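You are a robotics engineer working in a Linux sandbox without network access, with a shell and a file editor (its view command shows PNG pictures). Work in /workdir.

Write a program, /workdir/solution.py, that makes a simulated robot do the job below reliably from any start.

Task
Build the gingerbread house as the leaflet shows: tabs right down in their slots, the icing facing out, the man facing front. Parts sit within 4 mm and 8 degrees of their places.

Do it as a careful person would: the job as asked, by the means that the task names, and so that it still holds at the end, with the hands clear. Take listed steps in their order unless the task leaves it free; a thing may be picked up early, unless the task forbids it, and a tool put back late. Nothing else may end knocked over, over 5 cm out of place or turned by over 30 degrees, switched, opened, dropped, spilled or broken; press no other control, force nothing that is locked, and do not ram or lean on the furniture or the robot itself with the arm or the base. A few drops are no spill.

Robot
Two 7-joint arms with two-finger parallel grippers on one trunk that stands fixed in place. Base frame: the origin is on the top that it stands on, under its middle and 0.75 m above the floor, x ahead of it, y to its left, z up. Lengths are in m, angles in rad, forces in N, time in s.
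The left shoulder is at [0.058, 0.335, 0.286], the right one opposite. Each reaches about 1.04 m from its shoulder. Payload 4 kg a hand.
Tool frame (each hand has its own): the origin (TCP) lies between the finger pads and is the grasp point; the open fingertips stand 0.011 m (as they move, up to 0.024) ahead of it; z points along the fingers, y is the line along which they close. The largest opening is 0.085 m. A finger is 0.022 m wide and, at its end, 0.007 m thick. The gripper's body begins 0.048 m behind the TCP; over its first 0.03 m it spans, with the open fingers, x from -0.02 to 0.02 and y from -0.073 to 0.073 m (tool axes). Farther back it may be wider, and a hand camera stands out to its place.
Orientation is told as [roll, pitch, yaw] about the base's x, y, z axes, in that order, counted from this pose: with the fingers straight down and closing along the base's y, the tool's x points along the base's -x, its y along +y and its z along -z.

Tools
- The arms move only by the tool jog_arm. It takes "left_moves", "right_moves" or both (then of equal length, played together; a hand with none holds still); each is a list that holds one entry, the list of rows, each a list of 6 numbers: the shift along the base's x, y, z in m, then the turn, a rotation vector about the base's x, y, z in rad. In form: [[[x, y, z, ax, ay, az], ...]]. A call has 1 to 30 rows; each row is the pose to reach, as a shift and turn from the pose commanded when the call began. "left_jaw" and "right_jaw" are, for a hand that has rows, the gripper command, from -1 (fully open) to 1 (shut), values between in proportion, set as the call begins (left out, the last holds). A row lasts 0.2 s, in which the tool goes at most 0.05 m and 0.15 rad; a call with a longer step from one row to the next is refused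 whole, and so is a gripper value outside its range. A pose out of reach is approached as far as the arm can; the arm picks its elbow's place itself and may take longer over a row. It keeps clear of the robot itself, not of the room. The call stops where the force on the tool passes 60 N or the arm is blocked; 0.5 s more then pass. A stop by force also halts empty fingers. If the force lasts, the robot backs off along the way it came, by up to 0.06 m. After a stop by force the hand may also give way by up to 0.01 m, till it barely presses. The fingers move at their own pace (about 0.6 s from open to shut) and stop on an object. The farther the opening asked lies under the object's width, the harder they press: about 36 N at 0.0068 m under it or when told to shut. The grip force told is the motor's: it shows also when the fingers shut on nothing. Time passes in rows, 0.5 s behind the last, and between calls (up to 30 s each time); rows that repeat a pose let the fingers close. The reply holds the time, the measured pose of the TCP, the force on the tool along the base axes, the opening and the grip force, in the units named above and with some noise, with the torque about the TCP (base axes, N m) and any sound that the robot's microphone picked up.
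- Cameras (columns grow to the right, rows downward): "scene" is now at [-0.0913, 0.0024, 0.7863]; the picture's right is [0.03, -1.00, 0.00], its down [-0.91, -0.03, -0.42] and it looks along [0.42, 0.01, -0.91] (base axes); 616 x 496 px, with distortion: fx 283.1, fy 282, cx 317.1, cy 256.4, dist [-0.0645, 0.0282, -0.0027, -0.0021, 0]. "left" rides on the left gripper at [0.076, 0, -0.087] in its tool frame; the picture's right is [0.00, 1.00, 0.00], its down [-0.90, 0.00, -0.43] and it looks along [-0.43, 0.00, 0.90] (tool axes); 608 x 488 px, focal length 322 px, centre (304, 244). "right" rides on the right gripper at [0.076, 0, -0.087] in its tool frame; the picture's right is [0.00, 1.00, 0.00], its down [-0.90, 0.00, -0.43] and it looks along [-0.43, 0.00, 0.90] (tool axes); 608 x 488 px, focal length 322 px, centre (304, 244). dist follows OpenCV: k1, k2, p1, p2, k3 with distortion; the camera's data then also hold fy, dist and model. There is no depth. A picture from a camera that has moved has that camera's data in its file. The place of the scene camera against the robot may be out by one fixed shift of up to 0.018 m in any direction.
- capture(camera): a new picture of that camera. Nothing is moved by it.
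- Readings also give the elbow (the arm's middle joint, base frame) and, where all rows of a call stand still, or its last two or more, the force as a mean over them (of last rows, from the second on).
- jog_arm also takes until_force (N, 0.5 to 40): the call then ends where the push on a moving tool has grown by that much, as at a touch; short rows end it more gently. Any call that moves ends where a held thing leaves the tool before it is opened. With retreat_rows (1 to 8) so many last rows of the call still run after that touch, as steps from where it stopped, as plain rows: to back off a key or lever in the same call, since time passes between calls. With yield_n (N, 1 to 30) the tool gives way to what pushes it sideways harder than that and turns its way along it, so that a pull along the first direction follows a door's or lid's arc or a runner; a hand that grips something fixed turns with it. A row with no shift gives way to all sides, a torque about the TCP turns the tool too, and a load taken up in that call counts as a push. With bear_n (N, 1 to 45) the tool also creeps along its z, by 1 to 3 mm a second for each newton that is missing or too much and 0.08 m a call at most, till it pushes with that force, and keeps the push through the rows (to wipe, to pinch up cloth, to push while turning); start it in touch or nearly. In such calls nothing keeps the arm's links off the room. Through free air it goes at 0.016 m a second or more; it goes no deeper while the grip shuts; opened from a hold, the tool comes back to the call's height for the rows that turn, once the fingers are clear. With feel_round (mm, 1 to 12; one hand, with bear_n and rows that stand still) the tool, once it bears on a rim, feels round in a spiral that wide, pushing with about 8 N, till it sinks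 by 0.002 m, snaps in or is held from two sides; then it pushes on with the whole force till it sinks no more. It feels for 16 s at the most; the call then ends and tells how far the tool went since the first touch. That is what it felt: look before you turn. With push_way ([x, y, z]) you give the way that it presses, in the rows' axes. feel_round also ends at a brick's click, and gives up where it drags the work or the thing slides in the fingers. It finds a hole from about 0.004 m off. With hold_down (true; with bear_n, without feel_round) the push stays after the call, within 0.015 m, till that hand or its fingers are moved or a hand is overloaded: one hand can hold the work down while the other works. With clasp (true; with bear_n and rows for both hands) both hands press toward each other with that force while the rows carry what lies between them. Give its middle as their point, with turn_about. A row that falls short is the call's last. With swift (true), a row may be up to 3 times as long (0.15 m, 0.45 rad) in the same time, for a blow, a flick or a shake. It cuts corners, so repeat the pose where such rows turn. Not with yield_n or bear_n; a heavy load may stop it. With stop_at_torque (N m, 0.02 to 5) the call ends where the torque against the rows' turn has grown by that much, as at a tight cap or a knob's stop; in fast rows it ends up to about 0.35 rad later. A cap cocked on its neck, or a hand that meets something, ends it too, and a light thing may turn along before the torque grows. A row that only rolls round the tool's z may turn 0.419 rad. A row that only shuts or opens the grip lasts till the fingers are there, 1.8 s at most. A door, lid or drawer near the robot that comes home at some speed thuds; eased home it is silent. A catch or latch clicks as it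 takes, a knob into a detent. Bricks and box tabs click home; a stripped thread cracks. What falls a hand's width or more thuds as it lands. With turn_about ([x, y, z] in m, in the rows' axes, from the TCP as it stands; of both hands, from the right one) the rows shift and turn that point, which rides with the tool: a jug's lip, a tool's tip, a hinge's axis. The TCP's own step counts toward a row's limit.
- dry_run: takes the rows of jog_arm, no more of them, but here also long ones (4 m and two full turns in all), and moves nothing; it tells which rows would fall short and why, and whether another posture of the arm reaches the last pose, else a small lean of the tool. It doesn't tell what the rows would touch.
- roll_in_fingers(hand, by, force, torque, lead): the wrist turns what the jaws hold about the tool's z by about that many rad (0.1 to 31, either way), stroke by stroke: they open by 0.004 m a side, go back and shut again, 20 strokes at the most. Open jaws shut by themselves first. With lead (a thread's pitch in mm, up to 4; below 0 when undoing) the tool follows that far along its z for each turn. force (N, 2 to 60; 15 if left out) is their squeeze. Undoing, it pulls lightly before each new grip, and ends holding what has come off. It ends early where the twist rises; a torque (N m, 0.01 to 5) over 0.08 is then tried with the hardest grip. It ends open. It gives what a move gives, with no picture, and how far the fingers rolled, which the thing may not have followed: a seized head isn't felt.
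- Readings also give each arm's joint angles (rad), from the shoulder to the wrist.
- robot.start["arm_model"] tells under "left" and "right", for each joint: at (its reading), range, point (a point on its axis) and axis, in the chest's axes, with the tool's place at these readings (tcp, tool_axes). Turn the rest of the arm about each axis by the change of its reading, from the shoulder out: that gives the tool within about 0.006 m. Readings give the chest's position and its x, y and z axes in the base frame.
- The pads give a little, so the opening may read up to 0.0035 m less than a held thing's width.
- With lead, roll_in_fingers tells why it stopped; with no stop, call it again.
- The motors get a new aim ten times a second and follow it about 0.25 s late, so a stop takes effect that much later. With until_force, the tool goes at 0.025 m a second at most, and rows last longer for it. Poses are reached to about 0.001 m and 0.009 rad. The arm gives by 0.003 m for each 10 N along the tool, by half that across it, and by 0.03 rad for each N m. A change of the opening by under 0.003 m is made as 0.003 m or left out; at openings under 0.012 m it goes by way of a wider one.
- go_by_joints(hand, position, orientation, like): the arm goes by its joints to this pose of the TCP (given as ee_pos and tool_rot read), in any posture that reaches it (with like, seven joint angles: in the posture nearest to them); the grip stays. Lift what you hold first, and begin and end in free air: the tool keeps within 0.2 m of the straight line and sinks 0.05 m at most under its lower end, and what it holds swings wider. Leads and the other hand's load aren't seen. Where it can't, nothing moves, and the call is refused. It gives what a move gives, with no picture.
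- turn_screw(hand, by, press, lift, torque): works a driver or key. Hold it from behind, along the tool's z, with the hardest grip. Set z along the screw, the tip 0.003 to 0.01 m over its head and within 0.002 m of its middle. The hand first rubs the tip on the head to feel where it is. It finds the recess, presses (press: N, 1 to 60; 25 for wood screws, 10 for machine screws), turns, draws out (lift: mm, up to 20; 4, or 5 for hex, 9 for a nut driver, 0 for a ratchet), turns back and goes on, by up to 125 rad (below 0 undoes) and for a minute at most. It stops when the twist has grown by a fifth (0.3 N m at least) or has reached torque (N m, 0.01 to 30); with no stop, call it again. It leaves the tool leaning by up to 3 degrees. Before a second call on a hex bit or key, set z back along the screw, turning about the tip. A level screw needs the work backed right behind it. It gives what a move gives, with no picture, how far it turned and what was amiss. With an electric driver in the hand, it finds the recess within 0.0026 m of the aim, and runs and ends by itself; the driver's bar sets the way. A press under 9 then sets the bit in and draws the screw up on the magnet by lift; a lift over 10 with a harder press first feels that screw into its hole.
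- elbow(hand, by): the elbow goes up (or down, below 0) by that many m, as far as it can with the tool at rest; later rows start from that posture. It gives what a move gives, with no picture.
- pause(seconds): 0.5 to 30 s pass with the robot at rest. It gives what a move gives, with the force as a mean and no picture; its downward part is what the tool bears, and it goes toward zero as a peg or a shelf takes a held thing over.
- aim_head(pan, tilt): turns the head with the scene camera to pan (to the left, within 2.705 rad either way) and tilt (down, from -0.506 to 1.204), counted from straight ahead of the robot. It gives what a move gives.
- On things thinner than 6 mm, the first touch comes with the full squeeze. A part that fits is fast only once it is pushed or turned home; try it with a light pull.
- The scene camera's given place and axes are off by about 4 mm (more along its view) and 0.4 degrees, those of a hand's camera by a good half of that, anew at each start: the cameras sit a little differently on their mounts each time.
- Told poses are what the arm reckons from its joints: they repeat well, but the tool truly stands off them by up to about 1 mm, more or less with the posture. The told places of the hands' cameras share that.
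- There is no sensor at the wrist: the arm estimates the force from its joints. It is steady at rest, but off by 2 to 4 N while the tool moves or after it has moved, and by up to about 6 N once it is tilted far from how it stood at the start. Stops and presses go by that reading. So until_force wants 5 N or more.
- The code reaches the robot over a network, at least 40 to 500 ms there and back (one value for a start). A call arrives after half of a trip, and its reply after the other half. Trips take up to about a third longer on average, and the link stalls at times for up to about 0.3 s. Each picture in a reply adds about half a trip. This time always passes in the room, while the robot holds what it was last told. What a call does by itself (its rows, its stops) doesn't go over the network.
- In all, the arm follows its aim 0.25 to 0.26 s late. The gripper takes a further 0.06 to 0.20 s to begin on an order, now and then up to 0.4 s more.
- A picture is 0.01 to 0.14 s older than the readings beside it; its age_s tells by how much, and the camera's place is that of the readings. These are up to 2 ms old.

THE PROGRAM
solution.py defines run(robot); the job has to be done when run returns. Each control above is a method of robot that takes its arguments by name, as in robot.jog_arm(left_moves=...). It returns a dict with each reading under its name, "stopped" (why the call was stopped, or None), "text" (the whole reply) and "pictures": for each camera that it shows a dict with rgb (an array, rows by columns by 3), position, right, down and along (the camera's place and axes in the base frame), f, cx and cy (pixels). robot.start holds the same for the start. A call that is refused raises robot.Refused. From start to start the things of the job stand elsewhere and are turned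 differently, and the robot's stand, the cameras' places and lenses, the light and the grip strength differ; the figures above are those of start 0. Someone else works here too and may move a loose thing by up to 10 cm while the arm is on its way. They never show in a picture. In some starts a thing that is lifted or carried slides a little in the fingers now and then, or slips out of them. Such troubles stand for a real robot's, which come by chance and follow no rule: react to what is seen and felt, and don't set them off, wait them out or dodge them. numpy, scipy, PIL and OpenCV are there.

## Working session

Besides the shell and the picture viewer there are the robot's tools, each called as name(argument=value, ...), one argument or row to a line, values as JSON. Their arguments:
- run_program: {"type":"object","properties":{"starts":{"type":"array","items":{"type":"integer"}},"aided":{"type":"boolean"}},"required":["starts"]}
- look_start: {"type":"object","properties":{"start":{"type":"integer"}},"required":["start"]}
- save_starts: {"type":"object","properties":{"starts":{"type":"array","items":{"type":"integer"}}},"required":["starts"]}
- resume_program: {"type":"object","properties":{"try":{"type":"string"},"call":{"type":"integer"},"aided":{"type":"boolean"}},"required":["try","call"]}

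Start 0 reads:
t: 0.0
left_ee_pos: [0.4201, 0.1878, 0.3489]
left_tool_rot: [-0.002, -0.002, 0.0]
left_ft_force: [0.0, 0.0, 0.0]
left_ft_torque: [0.0, 0.0, 0.0]
left_gripper_width: 0.0852
left_grasp_force: 0.0
left_joint angles: [-0.361, 0.314, -1.004, 1.501, 0.264, 1.471, 2.496]
left_elbow: [0.1742, 0.3821, 0.688]
right_ee_pos: [0.4988, -0.3355, 0.2451]
right_tool_rot: [-0.002, -0.002, -0.002]
right_ft_force: [0.0, 0.0, 0.0]
right_ft_torque: [0.0, 0.0, 0.0]
right_gripper_width: 0.0852
right_grasp_force: 0.0
right_joint angles: [-0.71, 0.63, -1.162, 1.588, 0.595, 1.319, 2.604]
right_elbow: [0.239, -0.496, 0.6291]
chest position: [0.0001, 0.0, 0.2855]
chest axes: [[1.0, 0.0, 0.0], [0.0, 1.0, 0.0], [0.0, 0.0, 1.0]]
head pan, tilt: [0.033, 1.134]
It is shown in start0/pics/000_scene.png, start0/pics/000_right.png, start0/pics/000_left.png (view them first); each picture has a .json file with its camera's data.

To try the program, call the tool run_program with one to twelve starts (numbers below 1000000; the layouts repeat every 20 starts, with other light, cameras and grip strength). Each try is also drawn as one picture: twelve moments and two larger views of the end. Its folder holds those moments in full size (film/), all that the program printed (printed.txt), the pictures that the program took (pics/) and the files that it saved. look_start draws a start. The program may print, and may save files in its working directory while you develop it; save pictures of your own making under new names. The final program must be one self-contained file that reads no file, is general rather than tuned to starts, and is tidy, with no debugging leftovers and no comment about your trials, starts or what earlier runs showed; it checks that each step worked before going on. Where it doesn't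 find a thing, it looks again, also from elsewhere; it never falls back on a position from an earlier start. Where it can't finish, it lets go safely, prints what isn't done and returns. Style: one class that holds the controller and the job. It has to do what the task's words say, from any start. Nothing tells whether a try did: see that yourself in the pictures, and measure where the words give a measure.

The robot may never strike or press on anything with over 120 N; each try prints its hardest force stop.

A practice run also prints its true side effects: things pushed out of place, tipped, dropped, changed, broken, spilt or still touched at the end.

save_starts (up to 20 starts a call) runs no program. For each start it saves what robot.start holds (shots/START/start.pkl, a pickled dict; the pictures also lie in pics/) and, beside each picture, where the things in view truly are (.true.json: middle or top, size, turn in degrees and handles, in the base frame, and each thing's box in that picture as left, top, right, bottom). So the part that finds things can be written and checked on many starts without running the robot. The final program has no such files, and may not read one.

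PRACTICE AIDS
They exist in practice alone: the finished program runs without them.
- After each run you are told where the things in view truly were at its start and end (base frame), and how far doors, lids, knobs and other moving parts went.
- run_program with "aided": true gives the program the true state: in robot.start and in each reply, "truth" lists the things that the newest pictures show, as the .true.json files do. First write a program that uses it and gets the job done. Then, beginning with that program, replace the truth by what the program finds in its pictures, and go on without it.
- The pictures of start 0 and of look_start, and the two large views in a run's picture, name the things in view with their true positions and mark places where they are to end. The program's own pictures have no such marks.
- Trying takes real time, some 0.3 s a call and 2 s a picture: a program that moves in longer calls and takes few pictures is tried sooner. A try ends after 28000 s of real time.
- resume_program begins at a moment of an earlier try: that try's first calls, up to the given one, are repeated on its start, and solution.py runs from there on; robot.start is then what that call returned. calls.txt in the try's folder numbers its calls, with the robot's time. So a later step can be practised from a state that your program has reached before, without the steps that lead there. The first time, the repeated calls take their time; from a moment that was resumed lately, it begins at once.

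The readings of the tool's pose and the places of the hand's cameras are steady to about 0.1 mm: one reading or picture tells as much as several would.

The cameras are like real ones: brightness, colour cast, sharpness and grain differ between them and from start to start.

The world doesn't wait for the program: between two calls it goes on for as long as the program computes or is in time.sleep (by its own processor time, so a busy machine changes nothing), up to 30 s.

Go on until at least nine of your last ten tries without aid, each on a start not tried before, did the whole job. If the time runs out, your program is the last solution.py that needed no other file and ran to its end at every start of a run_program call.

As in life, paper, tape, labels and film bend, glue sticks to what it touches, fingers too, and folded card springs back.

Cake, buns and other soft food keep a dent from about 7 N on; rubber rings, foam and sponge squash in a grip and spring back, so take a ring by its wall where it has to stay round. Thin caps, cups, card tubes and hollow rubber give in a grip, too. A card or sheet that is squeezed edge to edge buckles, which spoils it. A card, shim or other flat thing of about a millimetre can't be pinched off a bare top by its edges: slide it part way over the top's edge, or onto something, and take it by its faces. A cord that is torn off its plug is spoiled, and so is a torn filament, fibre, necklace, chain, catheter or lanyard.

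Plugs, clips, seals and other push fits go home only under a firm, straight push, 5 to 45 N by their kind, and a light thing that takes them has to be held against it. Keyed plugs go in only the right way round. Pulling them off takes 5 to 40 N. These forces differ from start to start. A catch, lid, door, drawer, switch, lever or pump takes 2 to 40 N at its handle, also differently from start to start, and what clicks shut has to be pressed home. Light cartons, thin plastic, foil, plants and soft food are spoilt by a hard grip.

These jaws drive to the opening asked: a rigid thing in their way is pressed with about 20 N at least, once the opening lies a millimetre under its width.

```bash
cd /workdir; ls -laR . | head -50; cat start0/pics/*.json; nproc; free -g; python3 -V; pip list 2>/dev/null
```

```text
.:
total 16
drwxr-xr-x  4 agent agent 4096 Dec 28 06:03 .
drwxr-xr-x 22 root  root  4096 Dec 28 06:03 ..
drwxr-xr-x  2 agent agent 4096 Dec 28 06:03 pics
drwxr-xr-x  3 agent agent 4096 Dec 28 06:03 start0

./pics:
total 8
drwxr-xr-x 2 agent agent 4096 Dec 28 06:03 .
drwxr-xr-x 4 agent agent 4096 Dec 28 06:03 ..

./start0:
total 12
drwxr-xr-x 3 agent agent 4096 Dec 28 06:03 .
drwxr-xr-x 4 agent agent 4096 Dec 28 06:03 ..
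drwxr-xr-x 2 agent agent 4096 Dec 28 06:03 pics

./start0/pics:
total 1420
drwxr-xr-x 2 agent agent   4096 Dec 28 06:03 .
drwxr-xr-x 3 agent agent   4096 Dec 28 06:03 ..
-rw-r--r-- 1 agent agent    196 Jan  1  1970 000_left.json
-rw-r--r-- 1 agent agent 469424 Jan  1  1970 000_left.png
-rw-r--r-- 1 agent agent    197 Jan  1  1970 000_right.json
-rw-r--r-- 1 agent agent 426956 Jan  1  1970 000_right.png
-rw-r--r-- 1 agent agent    277 Jan  1  1970 000_scene.json
-rw-r--r-- 1 agent agent 532350 Jan  1  1970 000_scene.png
{"position": [0.3447, 0.1878, 0.4361], "right": [0.0004, 1.0, -0.0023], "down": [0.9024, 0.0006, 0.4308], "along": [0.4308, -0.0023, -0.9024], "f": 321.8, "cx": 304.0, "cy": 244.0, "age_s": 0.036}{"position": [0.4222, -0.3354, 0.3322], "right": [0.0015, 1.0, -0.0026], "down": [0.9023, -0.0003, 0.4312], "along": [0.4312, -0.003, -0.9023], "f": 321.8, "cx": 304.0, "cy": 244.0, "age_s": 0.041}{"position": [-0.0913, 0.0024, 0.7863], "right": [0.034, -0.9994, 0.0], "down": [-0.906, -0.0308, -0.4221], "along": [0.4218, 0.0143, -0.9066], "f": 283.1, "cx": 317.1, "cy": 256.4, "fy": 282.0, "dist": [-0.0645, 0.0282, -0.0027, -0.0021, 0], "model": "radial", "age_s": 0.031}2
               total        used        free      shared  buff/cache   available
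Mem:               3           0           3           0           0           3
Swap:              0           0           0
Python 3.13.15
```

View /workdir/start0/pics/000_scene.png

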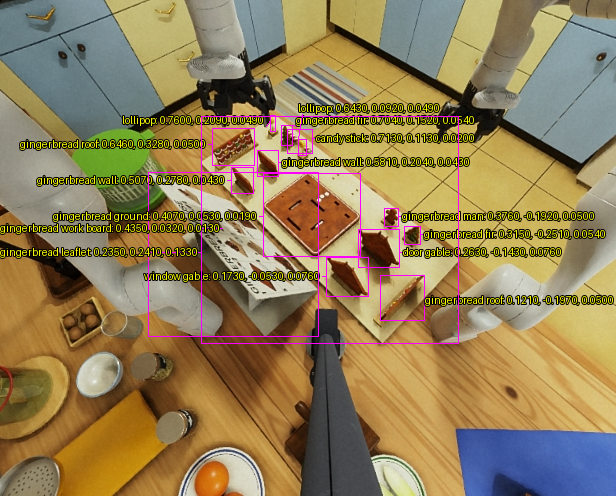

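View /workdir/start0/pics/000_right.png

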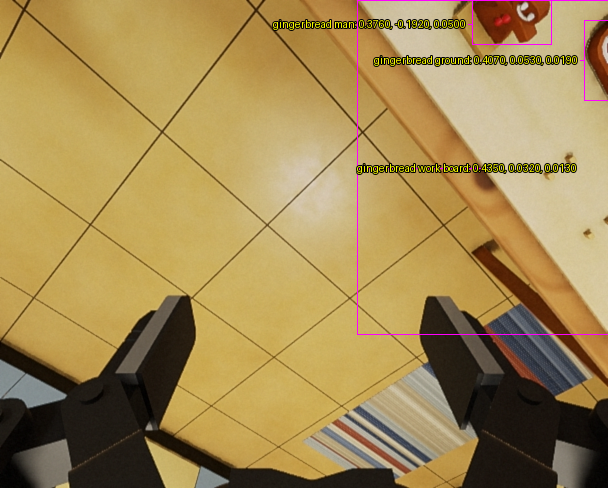

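View /workdir/start0/pics/000_left.png

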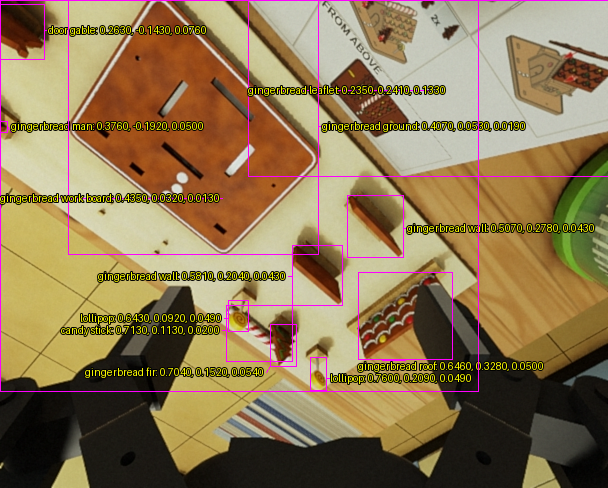

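save_starts(
  starts=[0,1,2,3,4,5,6,7,8,9,10,11,12,13,14,15,16,17,18,19],
)

```text
shots/0: start.pkl, pics/000_scene.true.json, pics/000_right.true.json, pics/000_left.true.json
shots/1: start.pkl, pics/000_scene.true.json, pics/000_right.true.json, pics/000_left.true.json
shots/2: start.pkl, pics/000_scene.true.json, pics/000_right.true.json, pics/000_left.true.json
shots/3: start.pkl, pics/000_scene.true.json, pics/000_right.true.json, pics/000_left.true.json
shots/4: start.pkl, pics/000_scene.true.json, pics/000_right.true.json, pics/000_left.true.json
shots/5: start.pkl, pics/000_scene.true.json, pics/000_right.true.json, pics/000_left.true.json
shots/6: start.pkl, pics/000_scene.true.json, pics/000_right.true.json, pics/000_left.true.json
shots/7: start.pkl, pics/000_scene.true.json, pics/000_right.true.json, pics/000_left.true.json
shots/8: start.pkl, pics/000_scene.true.json, pics/000_right.true.json, pics/000_left.true.json
shots/9: start.pkl, pics/000_scene.true.json, pics/000_right.true.json, pics/000_left.true.json
shots/10: start.pkl, pics/000_scene.true.json, pics/000_right.true.json, pics/000_left.true.json
shots/11: start.pkl, pics/000_scene.true.json, pics/000_right.true.json, pics/000_left.true.json
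shots/12: start.pkl, pics/000_scene.true.json, pics/000_right.true.json, pics/000_left.true.json
shots/13: start.pkl, pics/000_scene.true.json, pics/000_right.true.json, pics/000_left.true.json
shots/14: start.pkl, pics/000_scene.true.json, pics/000_right.true.json, pics/000_left.true.json
shots/15: start.pkl, pics/000_scene.true.json, pics/000_right.true.json, pics/000_left.true.json
shots/16: start.pkl, pics/000_scene.true.json, pics/000_right.true.json, pics/000_left.true.json
shots/17: start.pkl, pics/000_scene.true.json, pics/000_right.true.json, pics/000_left.true.json
shots/18: start.pkl, pics/000_scene.true.json, pics/000_right.true.json, pics/000_left.true.json
shots/19: start.pkl, pics/000_scene.true.json, pics/000_right.true.json, pics/000_left.true.json
```

```bash
cd /workdir; ls -R shots | head -40; cat shots/0/pics/000_scene.true.json; python3 -c "import numpy, scipy, cv2, PIL; print(numpy.__version__, scipy.__version__, cv2.__version__, PIL.__version__)"; python3 -c "import matplotlib" ; python3 -c "import torch"; python3 -c "import mujoco"; which gcc g++ cc
```

```text
shots:
0
1
10
11
12
13
14
15
16
17
18
19
2
3
4
5
6
7
8
9

shots/0:
pics
start.pkl

shots/0/pics:
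000_left.json
000_left.png
000_left.true.json
000_right.json
000_right.png
000_right.true.json
000_scene.json
000_scene.png
000_scene.true.json

shots/1:
pics
start.pkl
{"time_s": 0.0, "things": [{"name": "door gable", "centre": [0.263, -0.143, 0.076], "size": [0.149, 0.011, 0.128], "yaw": 45.0, "tilt": 0, "foot_top_z": [0.012, 0.141], "box": [358, 229, 399, 267]}, {"name": "window gable", "centre": [0.173, -0.053, 0.076], "size": [0.149, 0.008, 0.128], "yaw": 45.0, "tilt": 0, "foot_top_z": [0.012, 0.141], "box": [326, 257, 368, 296]}, {"name": "gingerbread wall", "centre": [0.581, 0.204, 0.043], "size": [0.09, 0.011, 0.062], "yaw": 45.0, "tilt": 0, "foot_top_z": [0.012, 0.075], "box": [257, 150, 278, 176]}, {"name": "gingerbread wall", "centre": [0.507, 0.278, 0.043], "size": [0.09, 0.011, 0.062], "yaw": 45.0, "tilt": 0, "foot_top_z": [0.012, 0.075], "box": [231, 167, 253, 193]}, {"name": "gingerbread fir", "centre": [0.315, -0.251, 0.054], "size": [0.052, 0.008, 0.084], "yaw": 45.0, "tilt": 0, "foot_top_z": [0.012, 0.097], "box": [404, 226, 420, 244]}, {"name": "gingerbread fir", "centre": [0.704, 0.152, 0.054], "size": [0.052, 0.008, 0.084], "yaw": 45.0, "tilt": 0, "foot_top_z": [0.012, 0.097], "box": [281, 125, 292, 145]}, {"name": "gingerbread man", "centre": [0.376, -0.192, 0.05], "size": [0.044, 0.011, 0.076], "yaw": 45.0, "tilt": 0, "foot_top_z": [0.012, 0.088], "box": [384, 208, 398, 226]}, {"name": "gingerbread roof", "centre": [0.121, -0.197, 0.05], "size": [0.15, 0.01, 0.076], "yaw": 135.0, "tilt": 0, "foot_top_z": [0.012, 0.088], "box": [380, 275, 424, 320]}, {"name": "gingerbread roof", "centre": [0.646, 0.328, 0.05], "size": [0.15, 0.01, 0.076], "yaw": -45.0, "tilt": 0, "foot_top_z": [0.012, 0.088], "box": [212, 128, 254, 165]}, {"name": "candy stick", "centre":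 [0.713, 0.113, 0.02], "size": [0.14, 0.016, 0.016], "yaw": 42.0, "tilt": 13, "foot_top_z": [0.01, 0.029], "box": [287, 129, 312, 153]}, {"name": "lollipop", "centre": [0.643, 0.092, 0.049], "size": [0.028, 0.01, 0.074], "yaw": 45.0, "tilt": 0, "foot_top_z": [0.012, 0.086], "box": [298, 139, 306, 155]}, {"name": "lollipop", "centre": [0.76, 0.209, 0.049], "size": [0.028, 0.01, 0.074], "yaw": 45.0, "tilt": 0, "foot_top_z": [0.012, 0.086], "box": [270, 115, 275, 131]}, {"name": "gingerbread leaflet", "centre": [0.235, 0.241, 0.133], "size": [0.42, 0.193, 0.265], "yaw": 45.0, "tilt": 0, "foot_top_z": [0.0, 0.265], "box": [148, 172, 318, 336]}, {"name": "gingerbread ground", "centre": [0.407, 0.053, 0.019], "size": [0.25, 0.2, 0.014], "yaw": 45.0, "tilt": 0, "foot_top_z": [0.012, 0.026], "box": [263, 173, 360, 256]}, {"name": "gingerbread work board", "centre": [0.435, 0.032, 0.013], "size": [0.86, 0.35, 0.026], "yaw": 45.0, "tilt": 0, "foot_top_z": [0.0, 0.026], "box": [201, 116, 458, 343]}]}2.3.5 1.16.1 4.12.0 12.3.0Traceback (most recent call last):
  File "<string>", line 1, in <module>
    import matplotlib
ModuleNotFoundError: No module named 'matplotlib'
Traceback (most recent call last):
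  File "<string>", line 1, in <module>
    import torch
ModuleNotFoundError: No module named 'torch'
which: no gcc in (/usr/local/sbin:/usr/local/bin:/usr/sbin:/usr/bin:/sbin:/bin)
which: no g++ in (/usr/local/sbin:/usr/local/bin:/usr/sbin:/usr/bin:/sbin:/bin)
which: no cc in (/usr/local/sbin:/usr/local/bin:/usr/sbin:/usr/bin:/sbin:/bin)
```

```bash
cd /workdir; cat > tab.py <<'E'
import json,numpy as np,pickle
for s in range(20):
    T={}
    seen=set()
    L=[]
    for c in ['scene','left','right']:
        for t in json.load(open(f'shots/{s}/pics/000_{c}.true.json'))['things']:
            k=(t['name'],tuple(t['centre']))
            if k in seen: continue
            seen.add(k);L.append(t)
    b=[t for t in L if t['name']=='gingerbread work board'][0]
    a=np.radians(b['yaw']);R=np.array([[np.cos(a),np.sin(a)],[-np.sin(a),np.cos(a)]])
    print('START',s,'board',b['centre'],b['yaw'],b['size'])
    for t in L:
        if t is b: continue
        p=R@(np.array(t['centre'][:2])-b['centre'][:2])
        print('   %-22s u=%.3f v=%.3f z=%.3f yaw=%.0f tilt=%s size=%s'%(t['name'],p[0],p[1],t['centre'][2],(t['yaw']-b['yaw']+180)%360-180,t['tilt'],t['size']), {k:v for k,v in t.items() if k not in ('name','centre','size','yaw','tilt','foot_top_z','box')} or '')
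d=pickle.load(open('shots/0/start.pkl','rb'))
for k,v in d.items():
    if k!='pictures': print(k,v)
print({k:list(v) for k,v in d['pictures'].items()})
E
python3 tab.py | head -130; python3 tab.py | grep START;  python3 tab.py | tail -40
```

```text
START 0 board [0.435, 0.032, 0.013] 45.0 [0.86, 0.35, 0.026]
   door gable             u=-0.245 v=-0.002 z=0.076 yaw=0 tilt=0 size=[0.149, 0.011, 0.128] 
   window gable           u=-0.245 v=0.125 z=0.076 yaw=0 tilt=0 size=[0.149, 0.008, 0.128] 
   gingerbread wall       u=0.225 v=0.018 z=0.043 yaw=0 tilt=0 size=[0.09, 0.011, 0.062] 
   gingerbread wall       u=0.225 v=0.123 z=0.043 yaw=0 tilt=0 size=[0.09, 0.011, 0.062] 
   gingerbread fir        u=-0.285 v=-0.115 z=0.054 yaw=0 tilt=0 size=[0.052, 0.008, 0.084] 
   gingerbread fir        u=0.275 v=-0.105 z=0.054 yaw=0 tilt=0 size=[0.052, 0.008, 0.084] 
   gingerbread man        u=-0.200 v=-0.117 z=0.050 yaw=0 tilt=0 size=[0.044, 0.011, 0.076] 
   gingerbread roof       u=-0.384 v=0.060 z=0.050 yaw=90 tilt=0 size=[0.15, 0.01, 0.076] 
   gingerbread roof       u=0.359 v=0.060 z=0.050 yaw=-90 tilt=0 size=[0.15, 0.01, 0.076] 
   candy stick            u=0.254 v=-0.139 z=0.020 yaw=-3 tilt=13 size=[0.14, 0.016, 0.016] 
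   lollipop               u=0.190 v=-0.105 z=0.049 yaw=0 tilt=0 size=[0.028, 0.01, 0.074] 
   lollipop               u=0.355 v=-0.105 z=0.049 yaw=0 tilt=0 size=[0.028, 0.01, 0.074] 
   gingerbread leaflet    u=0.006 v=0.289 z=0.133 yaw=0 tilt=0 size=[0.42, 0.193, 0.265] 
   gingerbread ground     u=-0.005 v=0.035 z=0.019 yaw=0 tilt=0 size=[0.25, 0.2, 0.014] 
START 1 board [0.435, 0.032, 0.013] 45.0 [0.86, 0.35, 0.026]
   door gable             u=-0.245 v=-0.002 z=0.076 yaw=0 tilt=0 size=[0.149, 0.011, 0.128] 
   window gable           u=-0.245 v=0.125 z=0.076 yaw=0 tilt=0 size=[0.149, 0.008, 0.128] 
   gingerbread wall       u=0.225 v=0.018 z=0.043 yaw=0 tilt=0 size=[0.09, 0.011, 0.062] 
   gingerbread wall       u=0.225 v=0.123 z=0.043 yaw=0 tilt=0 size=[0.09, 0.011, 0.062] 
   gingerbread fir        u=-0.285 v=-0.115 z=0.054 yaw=0 tilt=0 size=[0.052, 0.008, 0.084] 
   gingerbread fir        u=0.275 v=-0.105 z=0.054 yaw=0 tilt=0 size=[0.052, 0.008, 0.084] 
   gingerbread man        u=-0.200 v=-0.117 z=0.050 yaw=0 tilt=0 size=[0.044, 0.011, 0.076] 
   gingerbread roof       u=-0.384 v=0.060 z=0.050 yaw=90 tilt=0 size=[0.15, 0.01, 0.076] 
   gingerbread roof       u=0.359 v=0.060 z=0.050 yaw=-90 tilt=0 size=[0.15, 0.01, 0.076] 
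   candy stick            u=0.245 v=-0.149 z=0.020 yaw=-169 tilt=13 size=[0.14, 0.016, 0.016] 
   lollipop               u=0.190 v=-0.105 z=0.049 yaw=0 tilt=0 size=[0.028, 0.01, 0.074] 
   lollipop               u=0.355 v=-0.105 z=0.049 yaw=0 tilt=0 size=[0.028, 0.01, 0.074] 
   gingerbread ground     u=-0.005 v=0.035 z=0.019 yaw=0 tilt=0 size=[0.25, 0.2, 0.014] 
   gingerbread leaflet    u=-0.000 v=0.290 z=0.133 yaw=0 tilt=0 size=[0.42, 0.193, 0.265] 
START 2 board [0.435, 0.032, 0.013] 45.0 [0.86, 0.35, 0.026]
   door gable             u=-0.245 v=-0.002 z=0.076 yaw=0 tilt=0 size=[0.149, 0.011, 0.128] 
   window gable           u=-0.245 v=0.125 z=0.076 yaw=0 tilt=0 size=[0.149, 0.008, 0.128] 
   gingerbread wall       u=0.225 v=0.018 z=0.043 yaw=0 tilt=0 size=[0.09, 0.011, 0.062] 
   gingerbread wall       u=0.225 v=0.123 z=0.043 yaw=0 tilt=0 size=[0.09, 0.011, 0.062] 
   gingerbread fir        u=-0.285 v=-0.115 z=0.054 yaw=0 tilt=0 size=[0.052, 0.008, 0.084] 
   gingerbread fir        u=0.275 v=-0.105 z=0.054 yaw=0 tilt=0 size=[0.052, 0.008, 0.084] 
   gingerbread man        u=-0.200 v=-0.117 z=0.050 yaw=0 tilt=0 size=[0.044, 0.011, 0.076] 
   gingerbread roof       u=-0.384 v=0.060 z=0.050 yaw=90 tilt=0 size=[0.15, 0.01, 0.076] 
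   gingerbread roof       u=0.359 v=0.060 z=0.050 yaw=-90 tilt=0 size=[0.15, 0.01, 0.076] 
   candy stick            u=-0.235 v=0.078 z=0.020 yaw=170 tilt=13 size=[0.14, 0.016, 0.016] 
   lollipop               u=0.190 v=-0.105 z=0.049 yaw=0 tilt=0 size=[0.028, 0.01, 0.074] 
   lollipop               u=0.355 v=-0.105 z=0.049 yaw=0 tilt=0 size=[0.028, 0.01, 0.074] 
   gingerbread leaflet    u=-0.008 v=0.291 z=0.133 yaw=1 tilt=0 size=[0.42, 0.193, 0.265] 
   gingerbread ground     u=-0.005 v=0.035 z=0.019 yaw=0 tilt=0 size=[0.25, 0.2, 0.014] 
START 0 board [0.435, 0.032, 0.013] 45.0 [0.86, 0.35, 0.026]
START 1 board [0.435, 0.032, 0.013] 45.0 [0.86, 0.35, 0.026]
START 2 board [0.435, 0.032, 0.013] 45.0 [0.86, 0.35, 0.026]
   gingerbread fir        u=-0.285 v=-0.115 z=0.054 yaw=0 tilt=0 size=[0.052, 0.008, 0.084] 
   gingerbread fir        u=0.275 v=-0.105 z=0.054 yaw=0 tilt=0 size=[0.052, 0.008, 0.084] 
   gingerbread man        u=-0.200 v=-0.117 z=0.050 yaw=0 tilt=0 size=[0.044, 0.011, 0.076] 
   gingerbread roof       u=-0.384 v=0.060 z=0.050 yaw=90 tilt=0 size=[0.15, 0.01, 0.076] 
   gingerbread roof       u=0.359 v=0.060 z=0.050 yaw=-90 tilt=0 size=[0.15, 0.01, 0.076] 
   candy stick            u=0.254 v=-0.139 z=0.020 yaw=-3 tilt=13 size=[0.14, 0.016, 0.016] 
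   lollipop               u=0.190 v=-0.105 z=0.049 yaw=0 tilt=0 size=[0.028, 0.01, 0.074] 
   lollipop               u=0.355 v=-0.105 z=0.049 yaw=0 tilt=0 size=[0.028, 0.01, 0.074] 
   gingerbread leaflet    u=0.006 v=0.289 z=0.133 yaw=0 tilt=0 size=[0.42, 0.193, 0.265] 
   gingerbread ground     u=-0.005 v=0.035 z=0.019 yaw=0 tilt=0 size=[0.25, 0.2, 0.014] 
START 1 board [0.435, 0.032, 0.013] 45.0 [0.86, 0.35, 0.026]
   door gable             u=-0.245 v=-0.002 z=0.076 yaw=0 tilt=0 size=[0.149, 0.011, 0.128] 
   window gable           u=-0.245 v=0.125 z=0.076 yaw=0 tilt=0 size=[0.149, 0.008, 0.128] 
   gingerbread wall       u=0.225 v=0.018 z=0.043 yaw=0 tilt=0 size=[0.09, 0.011, 0.062] 
   gingerbread wall       u=0.225 v=0.123 z=0.043 yaw=0 tilt=0 size=[0.09, 0.011, 0.062] 
   gingerbread fir        u=-0.285 v=-0.115 z=0.054 yaw=0 tilt=0 size=[0.052, 0.008, 0.084] 
   gingerbread fir        u=0.275 v=-0.105 z=0.054 yaw=0 tilt=0 size=[0.052, 0.008, 0.084] 
   gingerbread man        u=-0.200 v=-0.117 z=0.050 yaw=0 tilt=0 size=[0.044, 0.011, 0.076] 
   gingerbread roof       u=-0.384 v=0.060 z=0.050 yaw=90 tilt=0 size=[0.15, 0.01, 0.076] 
   gingerbread roof       u=0.359 v=0.060 z=0.050 yaw=-90 tilt=0 size=[0.15, 0.01, 0.076] 
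   candy stick            u=0.245 v=-0.149 z=0.020 yaw=-169 tilt=13 size=[0.14, 0.016, 0.016] 
   lollipop               u=0.190 v=-0.105 z=0.049 yaw=0 tilt=0 size=[0.028, 0.01, 0.074] 
   lollipop               u=0.355 v=-0.105 z=0.049 yaw=0 tilt=0 size=[0.028, 0.01, 0.074] 
   gingerbread ground     u=-0.005 v=0.035 z=0.019 yaw=0 tilt=0 size=[0.25, 0.2, 0.014] 
   gingerbread leaflet    u=-0.000 v=0.290 z=0.133 yaw=0 tilt=0 size=[0.42, 0.193, 0.265] 
START 2 board [0.435, 0.032, 0.013] 45.0 [0.86, 0.35, 0.026]
   door gable             u=-0.245 v=-0.002 z=0.076 yaw=0 tilt=0 size=[0.149, 0.011, 0.128] 
   window gable           u=-0.245 v=0.125 z=0.076 yaw=0 tilt=0 size=[0.149, 0.008, 0.128] 
   gingerbread wall       u=0.225 v=0.018 z=0.043 yaw=0 tilt=0 size=[0.09, 0.011, 0.062] 
   gingerbread wall       u=0.225 v=0.123 z=0.043 yaw=0 tilt=0 size=[0.09, 0.011, 0.062] 
   gingerbread fir        u=-0.285 v=-0.115 z=0.054 yaw=0 tilt=0 size=[0.052, 0.008, 0.084] 
   gingerbread fir        u=0.275 v=-0.105 z=0.054 yaw=0 tilt=0 size=[0.052, 0.008, 0.084] 
   gingerbread man        u=-0.200 v=-0.117 z=0.050 yaw=0 tilt=0 size=[0.044, 0.011, 0.076] 
   gingerbread roof       u=-0.384 v=0.060 z=0.050 yaw=90 tilt=0 size=[0.15, 0.01, 0.076] 
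   gingerbread roof       u=0.359 v=0.060 z=0.050 yaw=-90 tilt=0 size=[0.15, 0.01, 0.076] 
   candy stick            u=-0.235 v=0.078 z=0.020 yaw=170 tilt=13 size=[0.14, 0.016, 0.016] 
   lollipop               u=0.190 v=-0.105 z=0.049 yaw=0 tilt=0 size=[0.028, 0.01, 0.074] 
   lollipop               u=0.355 v=-0.105 z=0.049 yaw=0 tilt=0 size=[0.028, 0.01, 0.074] 
   gingerbread leaflet    u=-0.008 v=0.291 z=0.133 yaw=1 tilt=0 size=[0.42, 0.193, 0.265] 
   gingerbread ground     u=-0.005 v=0.035 z=0.019 yaw=0 tilt=0 size=[0.25, 0.2, 0.014] Traceback (most recent call last):
  File "/workdir/tab.py", line 11, in <module>
    b=[t for t in L if t['name']=='gingerbread work board'][0]
      ~~~~~~~~~~~~~~~~~~~~~~~~~~~~~~~~~~~~~~~~~~~~~~~~~~~~~^^^
IndexError: list index out of range
Traceback (most recent call last):
  File "/workdir/tab.py", line 11, in <module>
    b=[t for t in L if t['name']=='gingerbread work board'][0]
      ~~~~~~~~~~~~~~~~~~~~~~~~~~~~~~~~~~~~~~~~~~~~~~~~~~~~~^^^
IndexError: list index out of range
Traceback (most recent call last):
  File "/workdir/tab.py", line 11, in <module>
    b=[t for t in L if t['name']=='gingerbread work board'][0]
      ~~~~~~~~~~~~~~~~~~~~~~~~~~~~~~~~~~~~~~~~~~~~~~~~~~~~~^^^
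IndexError: list index out of range
```

```bash
cd /workdir; cat > tab.py <<'E'
import json,numpy as np,pickle
for s in range(20):
    T={}
    seen=set()
    L=[]
    for c in ['scene','left','right']:
        for t in json.load(open(f'shots/{s}/pics/000_{c}.true.json'))['things']:
            k=(t['name'],tuple(t['centre']))
            if k in seen: continue
            seen.add(k);L.append(t)
    d=pickle.load(open(f'shots/{s}/start.pkl','rb'))
    print('START',s,d['left_ee_pos'],d['right_ee_pos'],d['left_tool_rot'],d['right_tool_rot'], d['pictures']['scene']['position'])
    if s<3: continue
    for t in L:
        print('   %-22s %s yaw=%.0f tilt=%s size=%s'%(t['name'],t['centre'],t['yaw'],t['tilt'],t['size']), {k:v for k,v in t.items() if k not in ('name','centre','size','yaw','tilt','foot_top_z','box')} or '')
d=pickle.load(open('shots/0/start.pkl','rb'))
for k,v in d.items():
    if k!='pictures': print(k,v)
print({k:list(v) for k,v in d['pictures'].items()})
E
python3 tab.py | head -75; python3 tab.py | grep -E "START|ground|board|candy|leaflet";  python3 tab.py | tail -40
python3 -c "
from PIL import Image
for k in range(2):
    M=Image.new('RGB',(616*3,496*4))
    for i in range(10):
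        M.paste(Image.open(f'shots/{k*10+i}/pics/000_scene.png'),(616*(i%3),496*(i//3)))
    M.save(f'm{k}.png')
"
```

```text
START 0 [0.4201, 0.1878, 0.3489] [0.4988, -0.3355, 0.2451] [-0.002, -0.002, 0.0] [-0.002, -0.002, -0.002] [-0.0913  0.0024  0.7863]
START 1 [0.5063, 0.1973, 0.2757] [0.4987, -0.3353, 0.2761] [0.002, 0.0, 0.0] [0.0, 0.0, 0.0] [-0.0868  0.0124  0.7908]
START 2 [0.4254, 0.1739, 0.34] [0.4988, -0.3357, 0.2439] [0.0, 0.0, 0.0] [0.0, 0.0, 0.0] [-0.0841 -0.0047  0.7925]
START 3 [0.4199, 0.6383, 0.2619] [0.4995, -0.3353, 0.2439] [0.0, 0.0, 0.0] [0.0, 0.0, 0.0] [-0.087  -0.0055  0.7899]
   door gable             [0.263, -0.143, 0.076] yaw=45 tilt=0 size=[0.149, 0.011, 0.128] 
   window gable           [0.173, -0.053, 0.076] yaw=45 tilt=0 size=[0.149, 0.008, 0.128] 
   gingerbread wall       [0.581, 0.204, 0.043] yaw=45 tilt=0 size=[0.09, 0.011, 0.062] 
   gingerbread wall       [0.507, 0.278, 0.043] yaw=45 tilt=0 size=[0.09, 0.011, 0.062] 
   gingerbread fir        [0.315, -0.251, 0.054] yaw=45 tilt=0 size=[0.052, 0.008, 0.084] 
   gingerbread fir        [0.704, 0.152, 0.054] yaw=45 tilt=0 size=[0.052, 0.008, 0.084] 
   gingerbread man        [0.376, -0.192, 0.05] yaw=45 tilt=0 size=[0.044, 0.011, 0.076] 
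   gingerbread roof       [0.121, -0.197, 0.05] yaw=135 tilt=0 size=[0.15, 0.01, 0.076] 
   gingerbread roof       [0.646, 0.328, 0.05] yaw=-45 tilt=0 size=[0.15, 0.01, 0.076] 
   candy stick            [0.445, -0.102, 0.02] yaw=44 tilt=13 size=[0.14, 0.016, 0.016] 
   lollipop               [0.643, 0.092, 0.049] yaw=45 tilt=0 size=[0.028, 0.01, 0.074] 
   lollipop               [0.76, 0.209, 0.049] yaw=45 tilt=0 size=[0.028, 0.01, 0.074] 
START 0 [0.4201, 0.1878, 0.3489] [0.4988, -0.3355, 0.2451] [-0.002, -0.002, 0.0] [-0.002, -0.002, -0.002] [-0.0913  0.0024  0.7863]
START 1 [0.5063, 0.1973, 0.2757] [0.4987, -0.3353, 0.2761] [0.002, 0.0, 0.0] [0.0, 0.0, 0.0] [-0.0868  0.0124  0.7908]
START 2 [0.4254, 0.1739, 0.34] [0.4988, -0.3357, 0.2439] [0.0, 0.0, 0.0] [0.0, 0.0, 0.0] [-0.0841 -0.0047  0.7925]
START 3 [0.4199, 0.6383, 0.2619] [0.4995, -0.3353, 0.2439] [0.0, 0.0, 0.0] [0.0, 0.0, 0.0] [-0.087  -0.0055  0.7899]
   candy stick            [0.445, -0.102, 0.02] yaw=44 tilt=13 size=[0.14, 0.016, 0.016] 
START 0 [0.4201, 0.1878, 0.3489] [0.4988, -0.3355, 0.2451] [-0.002, -0.002, 0.0] [-0.002, -0.002, -0.002] [-0.0913  0.0024  0.7863]
START 1 [0.5063, 0.1973, 0.2757] [0.4987, -0.3353, 0.2761] [0.002, 0.0, 0.0] [0.0, 0.0, 0.0] [-0.0868  0.0124  0.7908]
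START 2 [0.4254, 0.1739, 0.34] [0.4988, -0.3357, 0.2439] [0.0, 0.0, 0.0] [0.0, 0.0, 0.0] [-0.0841 -0.0047  0.7925]
START 3 [0.4199, 0.6383, 0.2619] [0.4995, -0.3353, 0.2439] [0.0, 0.0, 0.0] [0.0, 0.0, 0.0] [-0.087  -0.0055  0.7899]
   door gable             [0.263, -0.143, 0.076] yaw=45 tilt=0 size=[0.149, 0.011, 0.128] 
   window gable           [0.173, -0.053, 0.076] yaw=45 tilt=0 size=[0.149, 0.008, 0.128] 
   gingerbread wall       [0.581, 0.204, 0.043] yaw=45 tilt=0 size=[0.09, 0.011, 0.062] 
   gingerbread wall       [0.507, 0.278, 0.043] yaw=45 tilt=0 size=[0.09, 0.011, 0.062] 
   gingerbread fir        [0.315, -0.251, 0.054] yaw=45 tilt=0 size=[0.052, 0.008, 0.084] 
   gingerbread fir        [0.704, 0.152, 0.054] yaw=45 tilt=0 size=[0.052, 0.008, 0.084] 
   gingerbread man        [0.376, -0.192, 0.05] yaw=45 tilt=0 size=[0.044, 0.011, 0.076] 
   gingerbread roof       [0.121, -0.197, 0.05] yaw=135 tilt=0 size=[0.15, 0.01, 0.076] 
   gingerbread roof       [0.646, 0.328, 0.05] yaw=-45 tilt=0 size=[0.15, 0.01, 0.076] 
   candy stick            [0.445, -0.102, 0.02] yaw=44 tilt=13 size=[0.14, 0.016, 0.016] 
   lollipop               [0.643, 0.092, 0.049] yaw=45 tilt=0 size=[0.028, 0.01, 0.074] 
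   lollipop               [0.76, 0.209, 0.049] yaw=45 tilt=0 size=[0.028, 0.01, 0.074] Traceback (most recent call last):
  File "/workdir/tab.py", line 15, in <module>
    print('   %-22s %s yaw=%.0f tilt=%s size=%s'%(t['name'],t['centre'],t['yaw'],t['tilt'],t['size']), {k:v for k,v in t.items() if k not in ('name','centre','size','yaw','tilt','foot_top_z','box')} or '')
                                                                        ~^^^^^^^
KeyError: 'yaw'
Traceback (most recent call last):
  File "/workdir/tab.py", line 15, in <module>
    print('   %-22s %s yaw=%.0f tilt=%s size=%s'%(t['name'],t['centre'],t['yaw'],t['tilt'],t['size']), {k:v for k,v in t.items() if k not in ('name','centre','size','yaw','tilt','foot_top_z','box')} or '')
                                                                        ~^^^^^^^
KeyError: 'yaw'
Traceback (most recent call last):
  File "/workdir/tab.py", line 15, in <module>
    print('   %-22s %s yaw=%.0f tilt=%s size=%s'%(t['name'],t['centre'],t['yaw'],t['tilt'],t['size']), {k:v for k,v in t.items() if k not in ('name','centre','size','yaw','tilt','foot_top_z','box')} or '')
                                                                        ~^^^^^^^
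KeyError: 'yaw'
```

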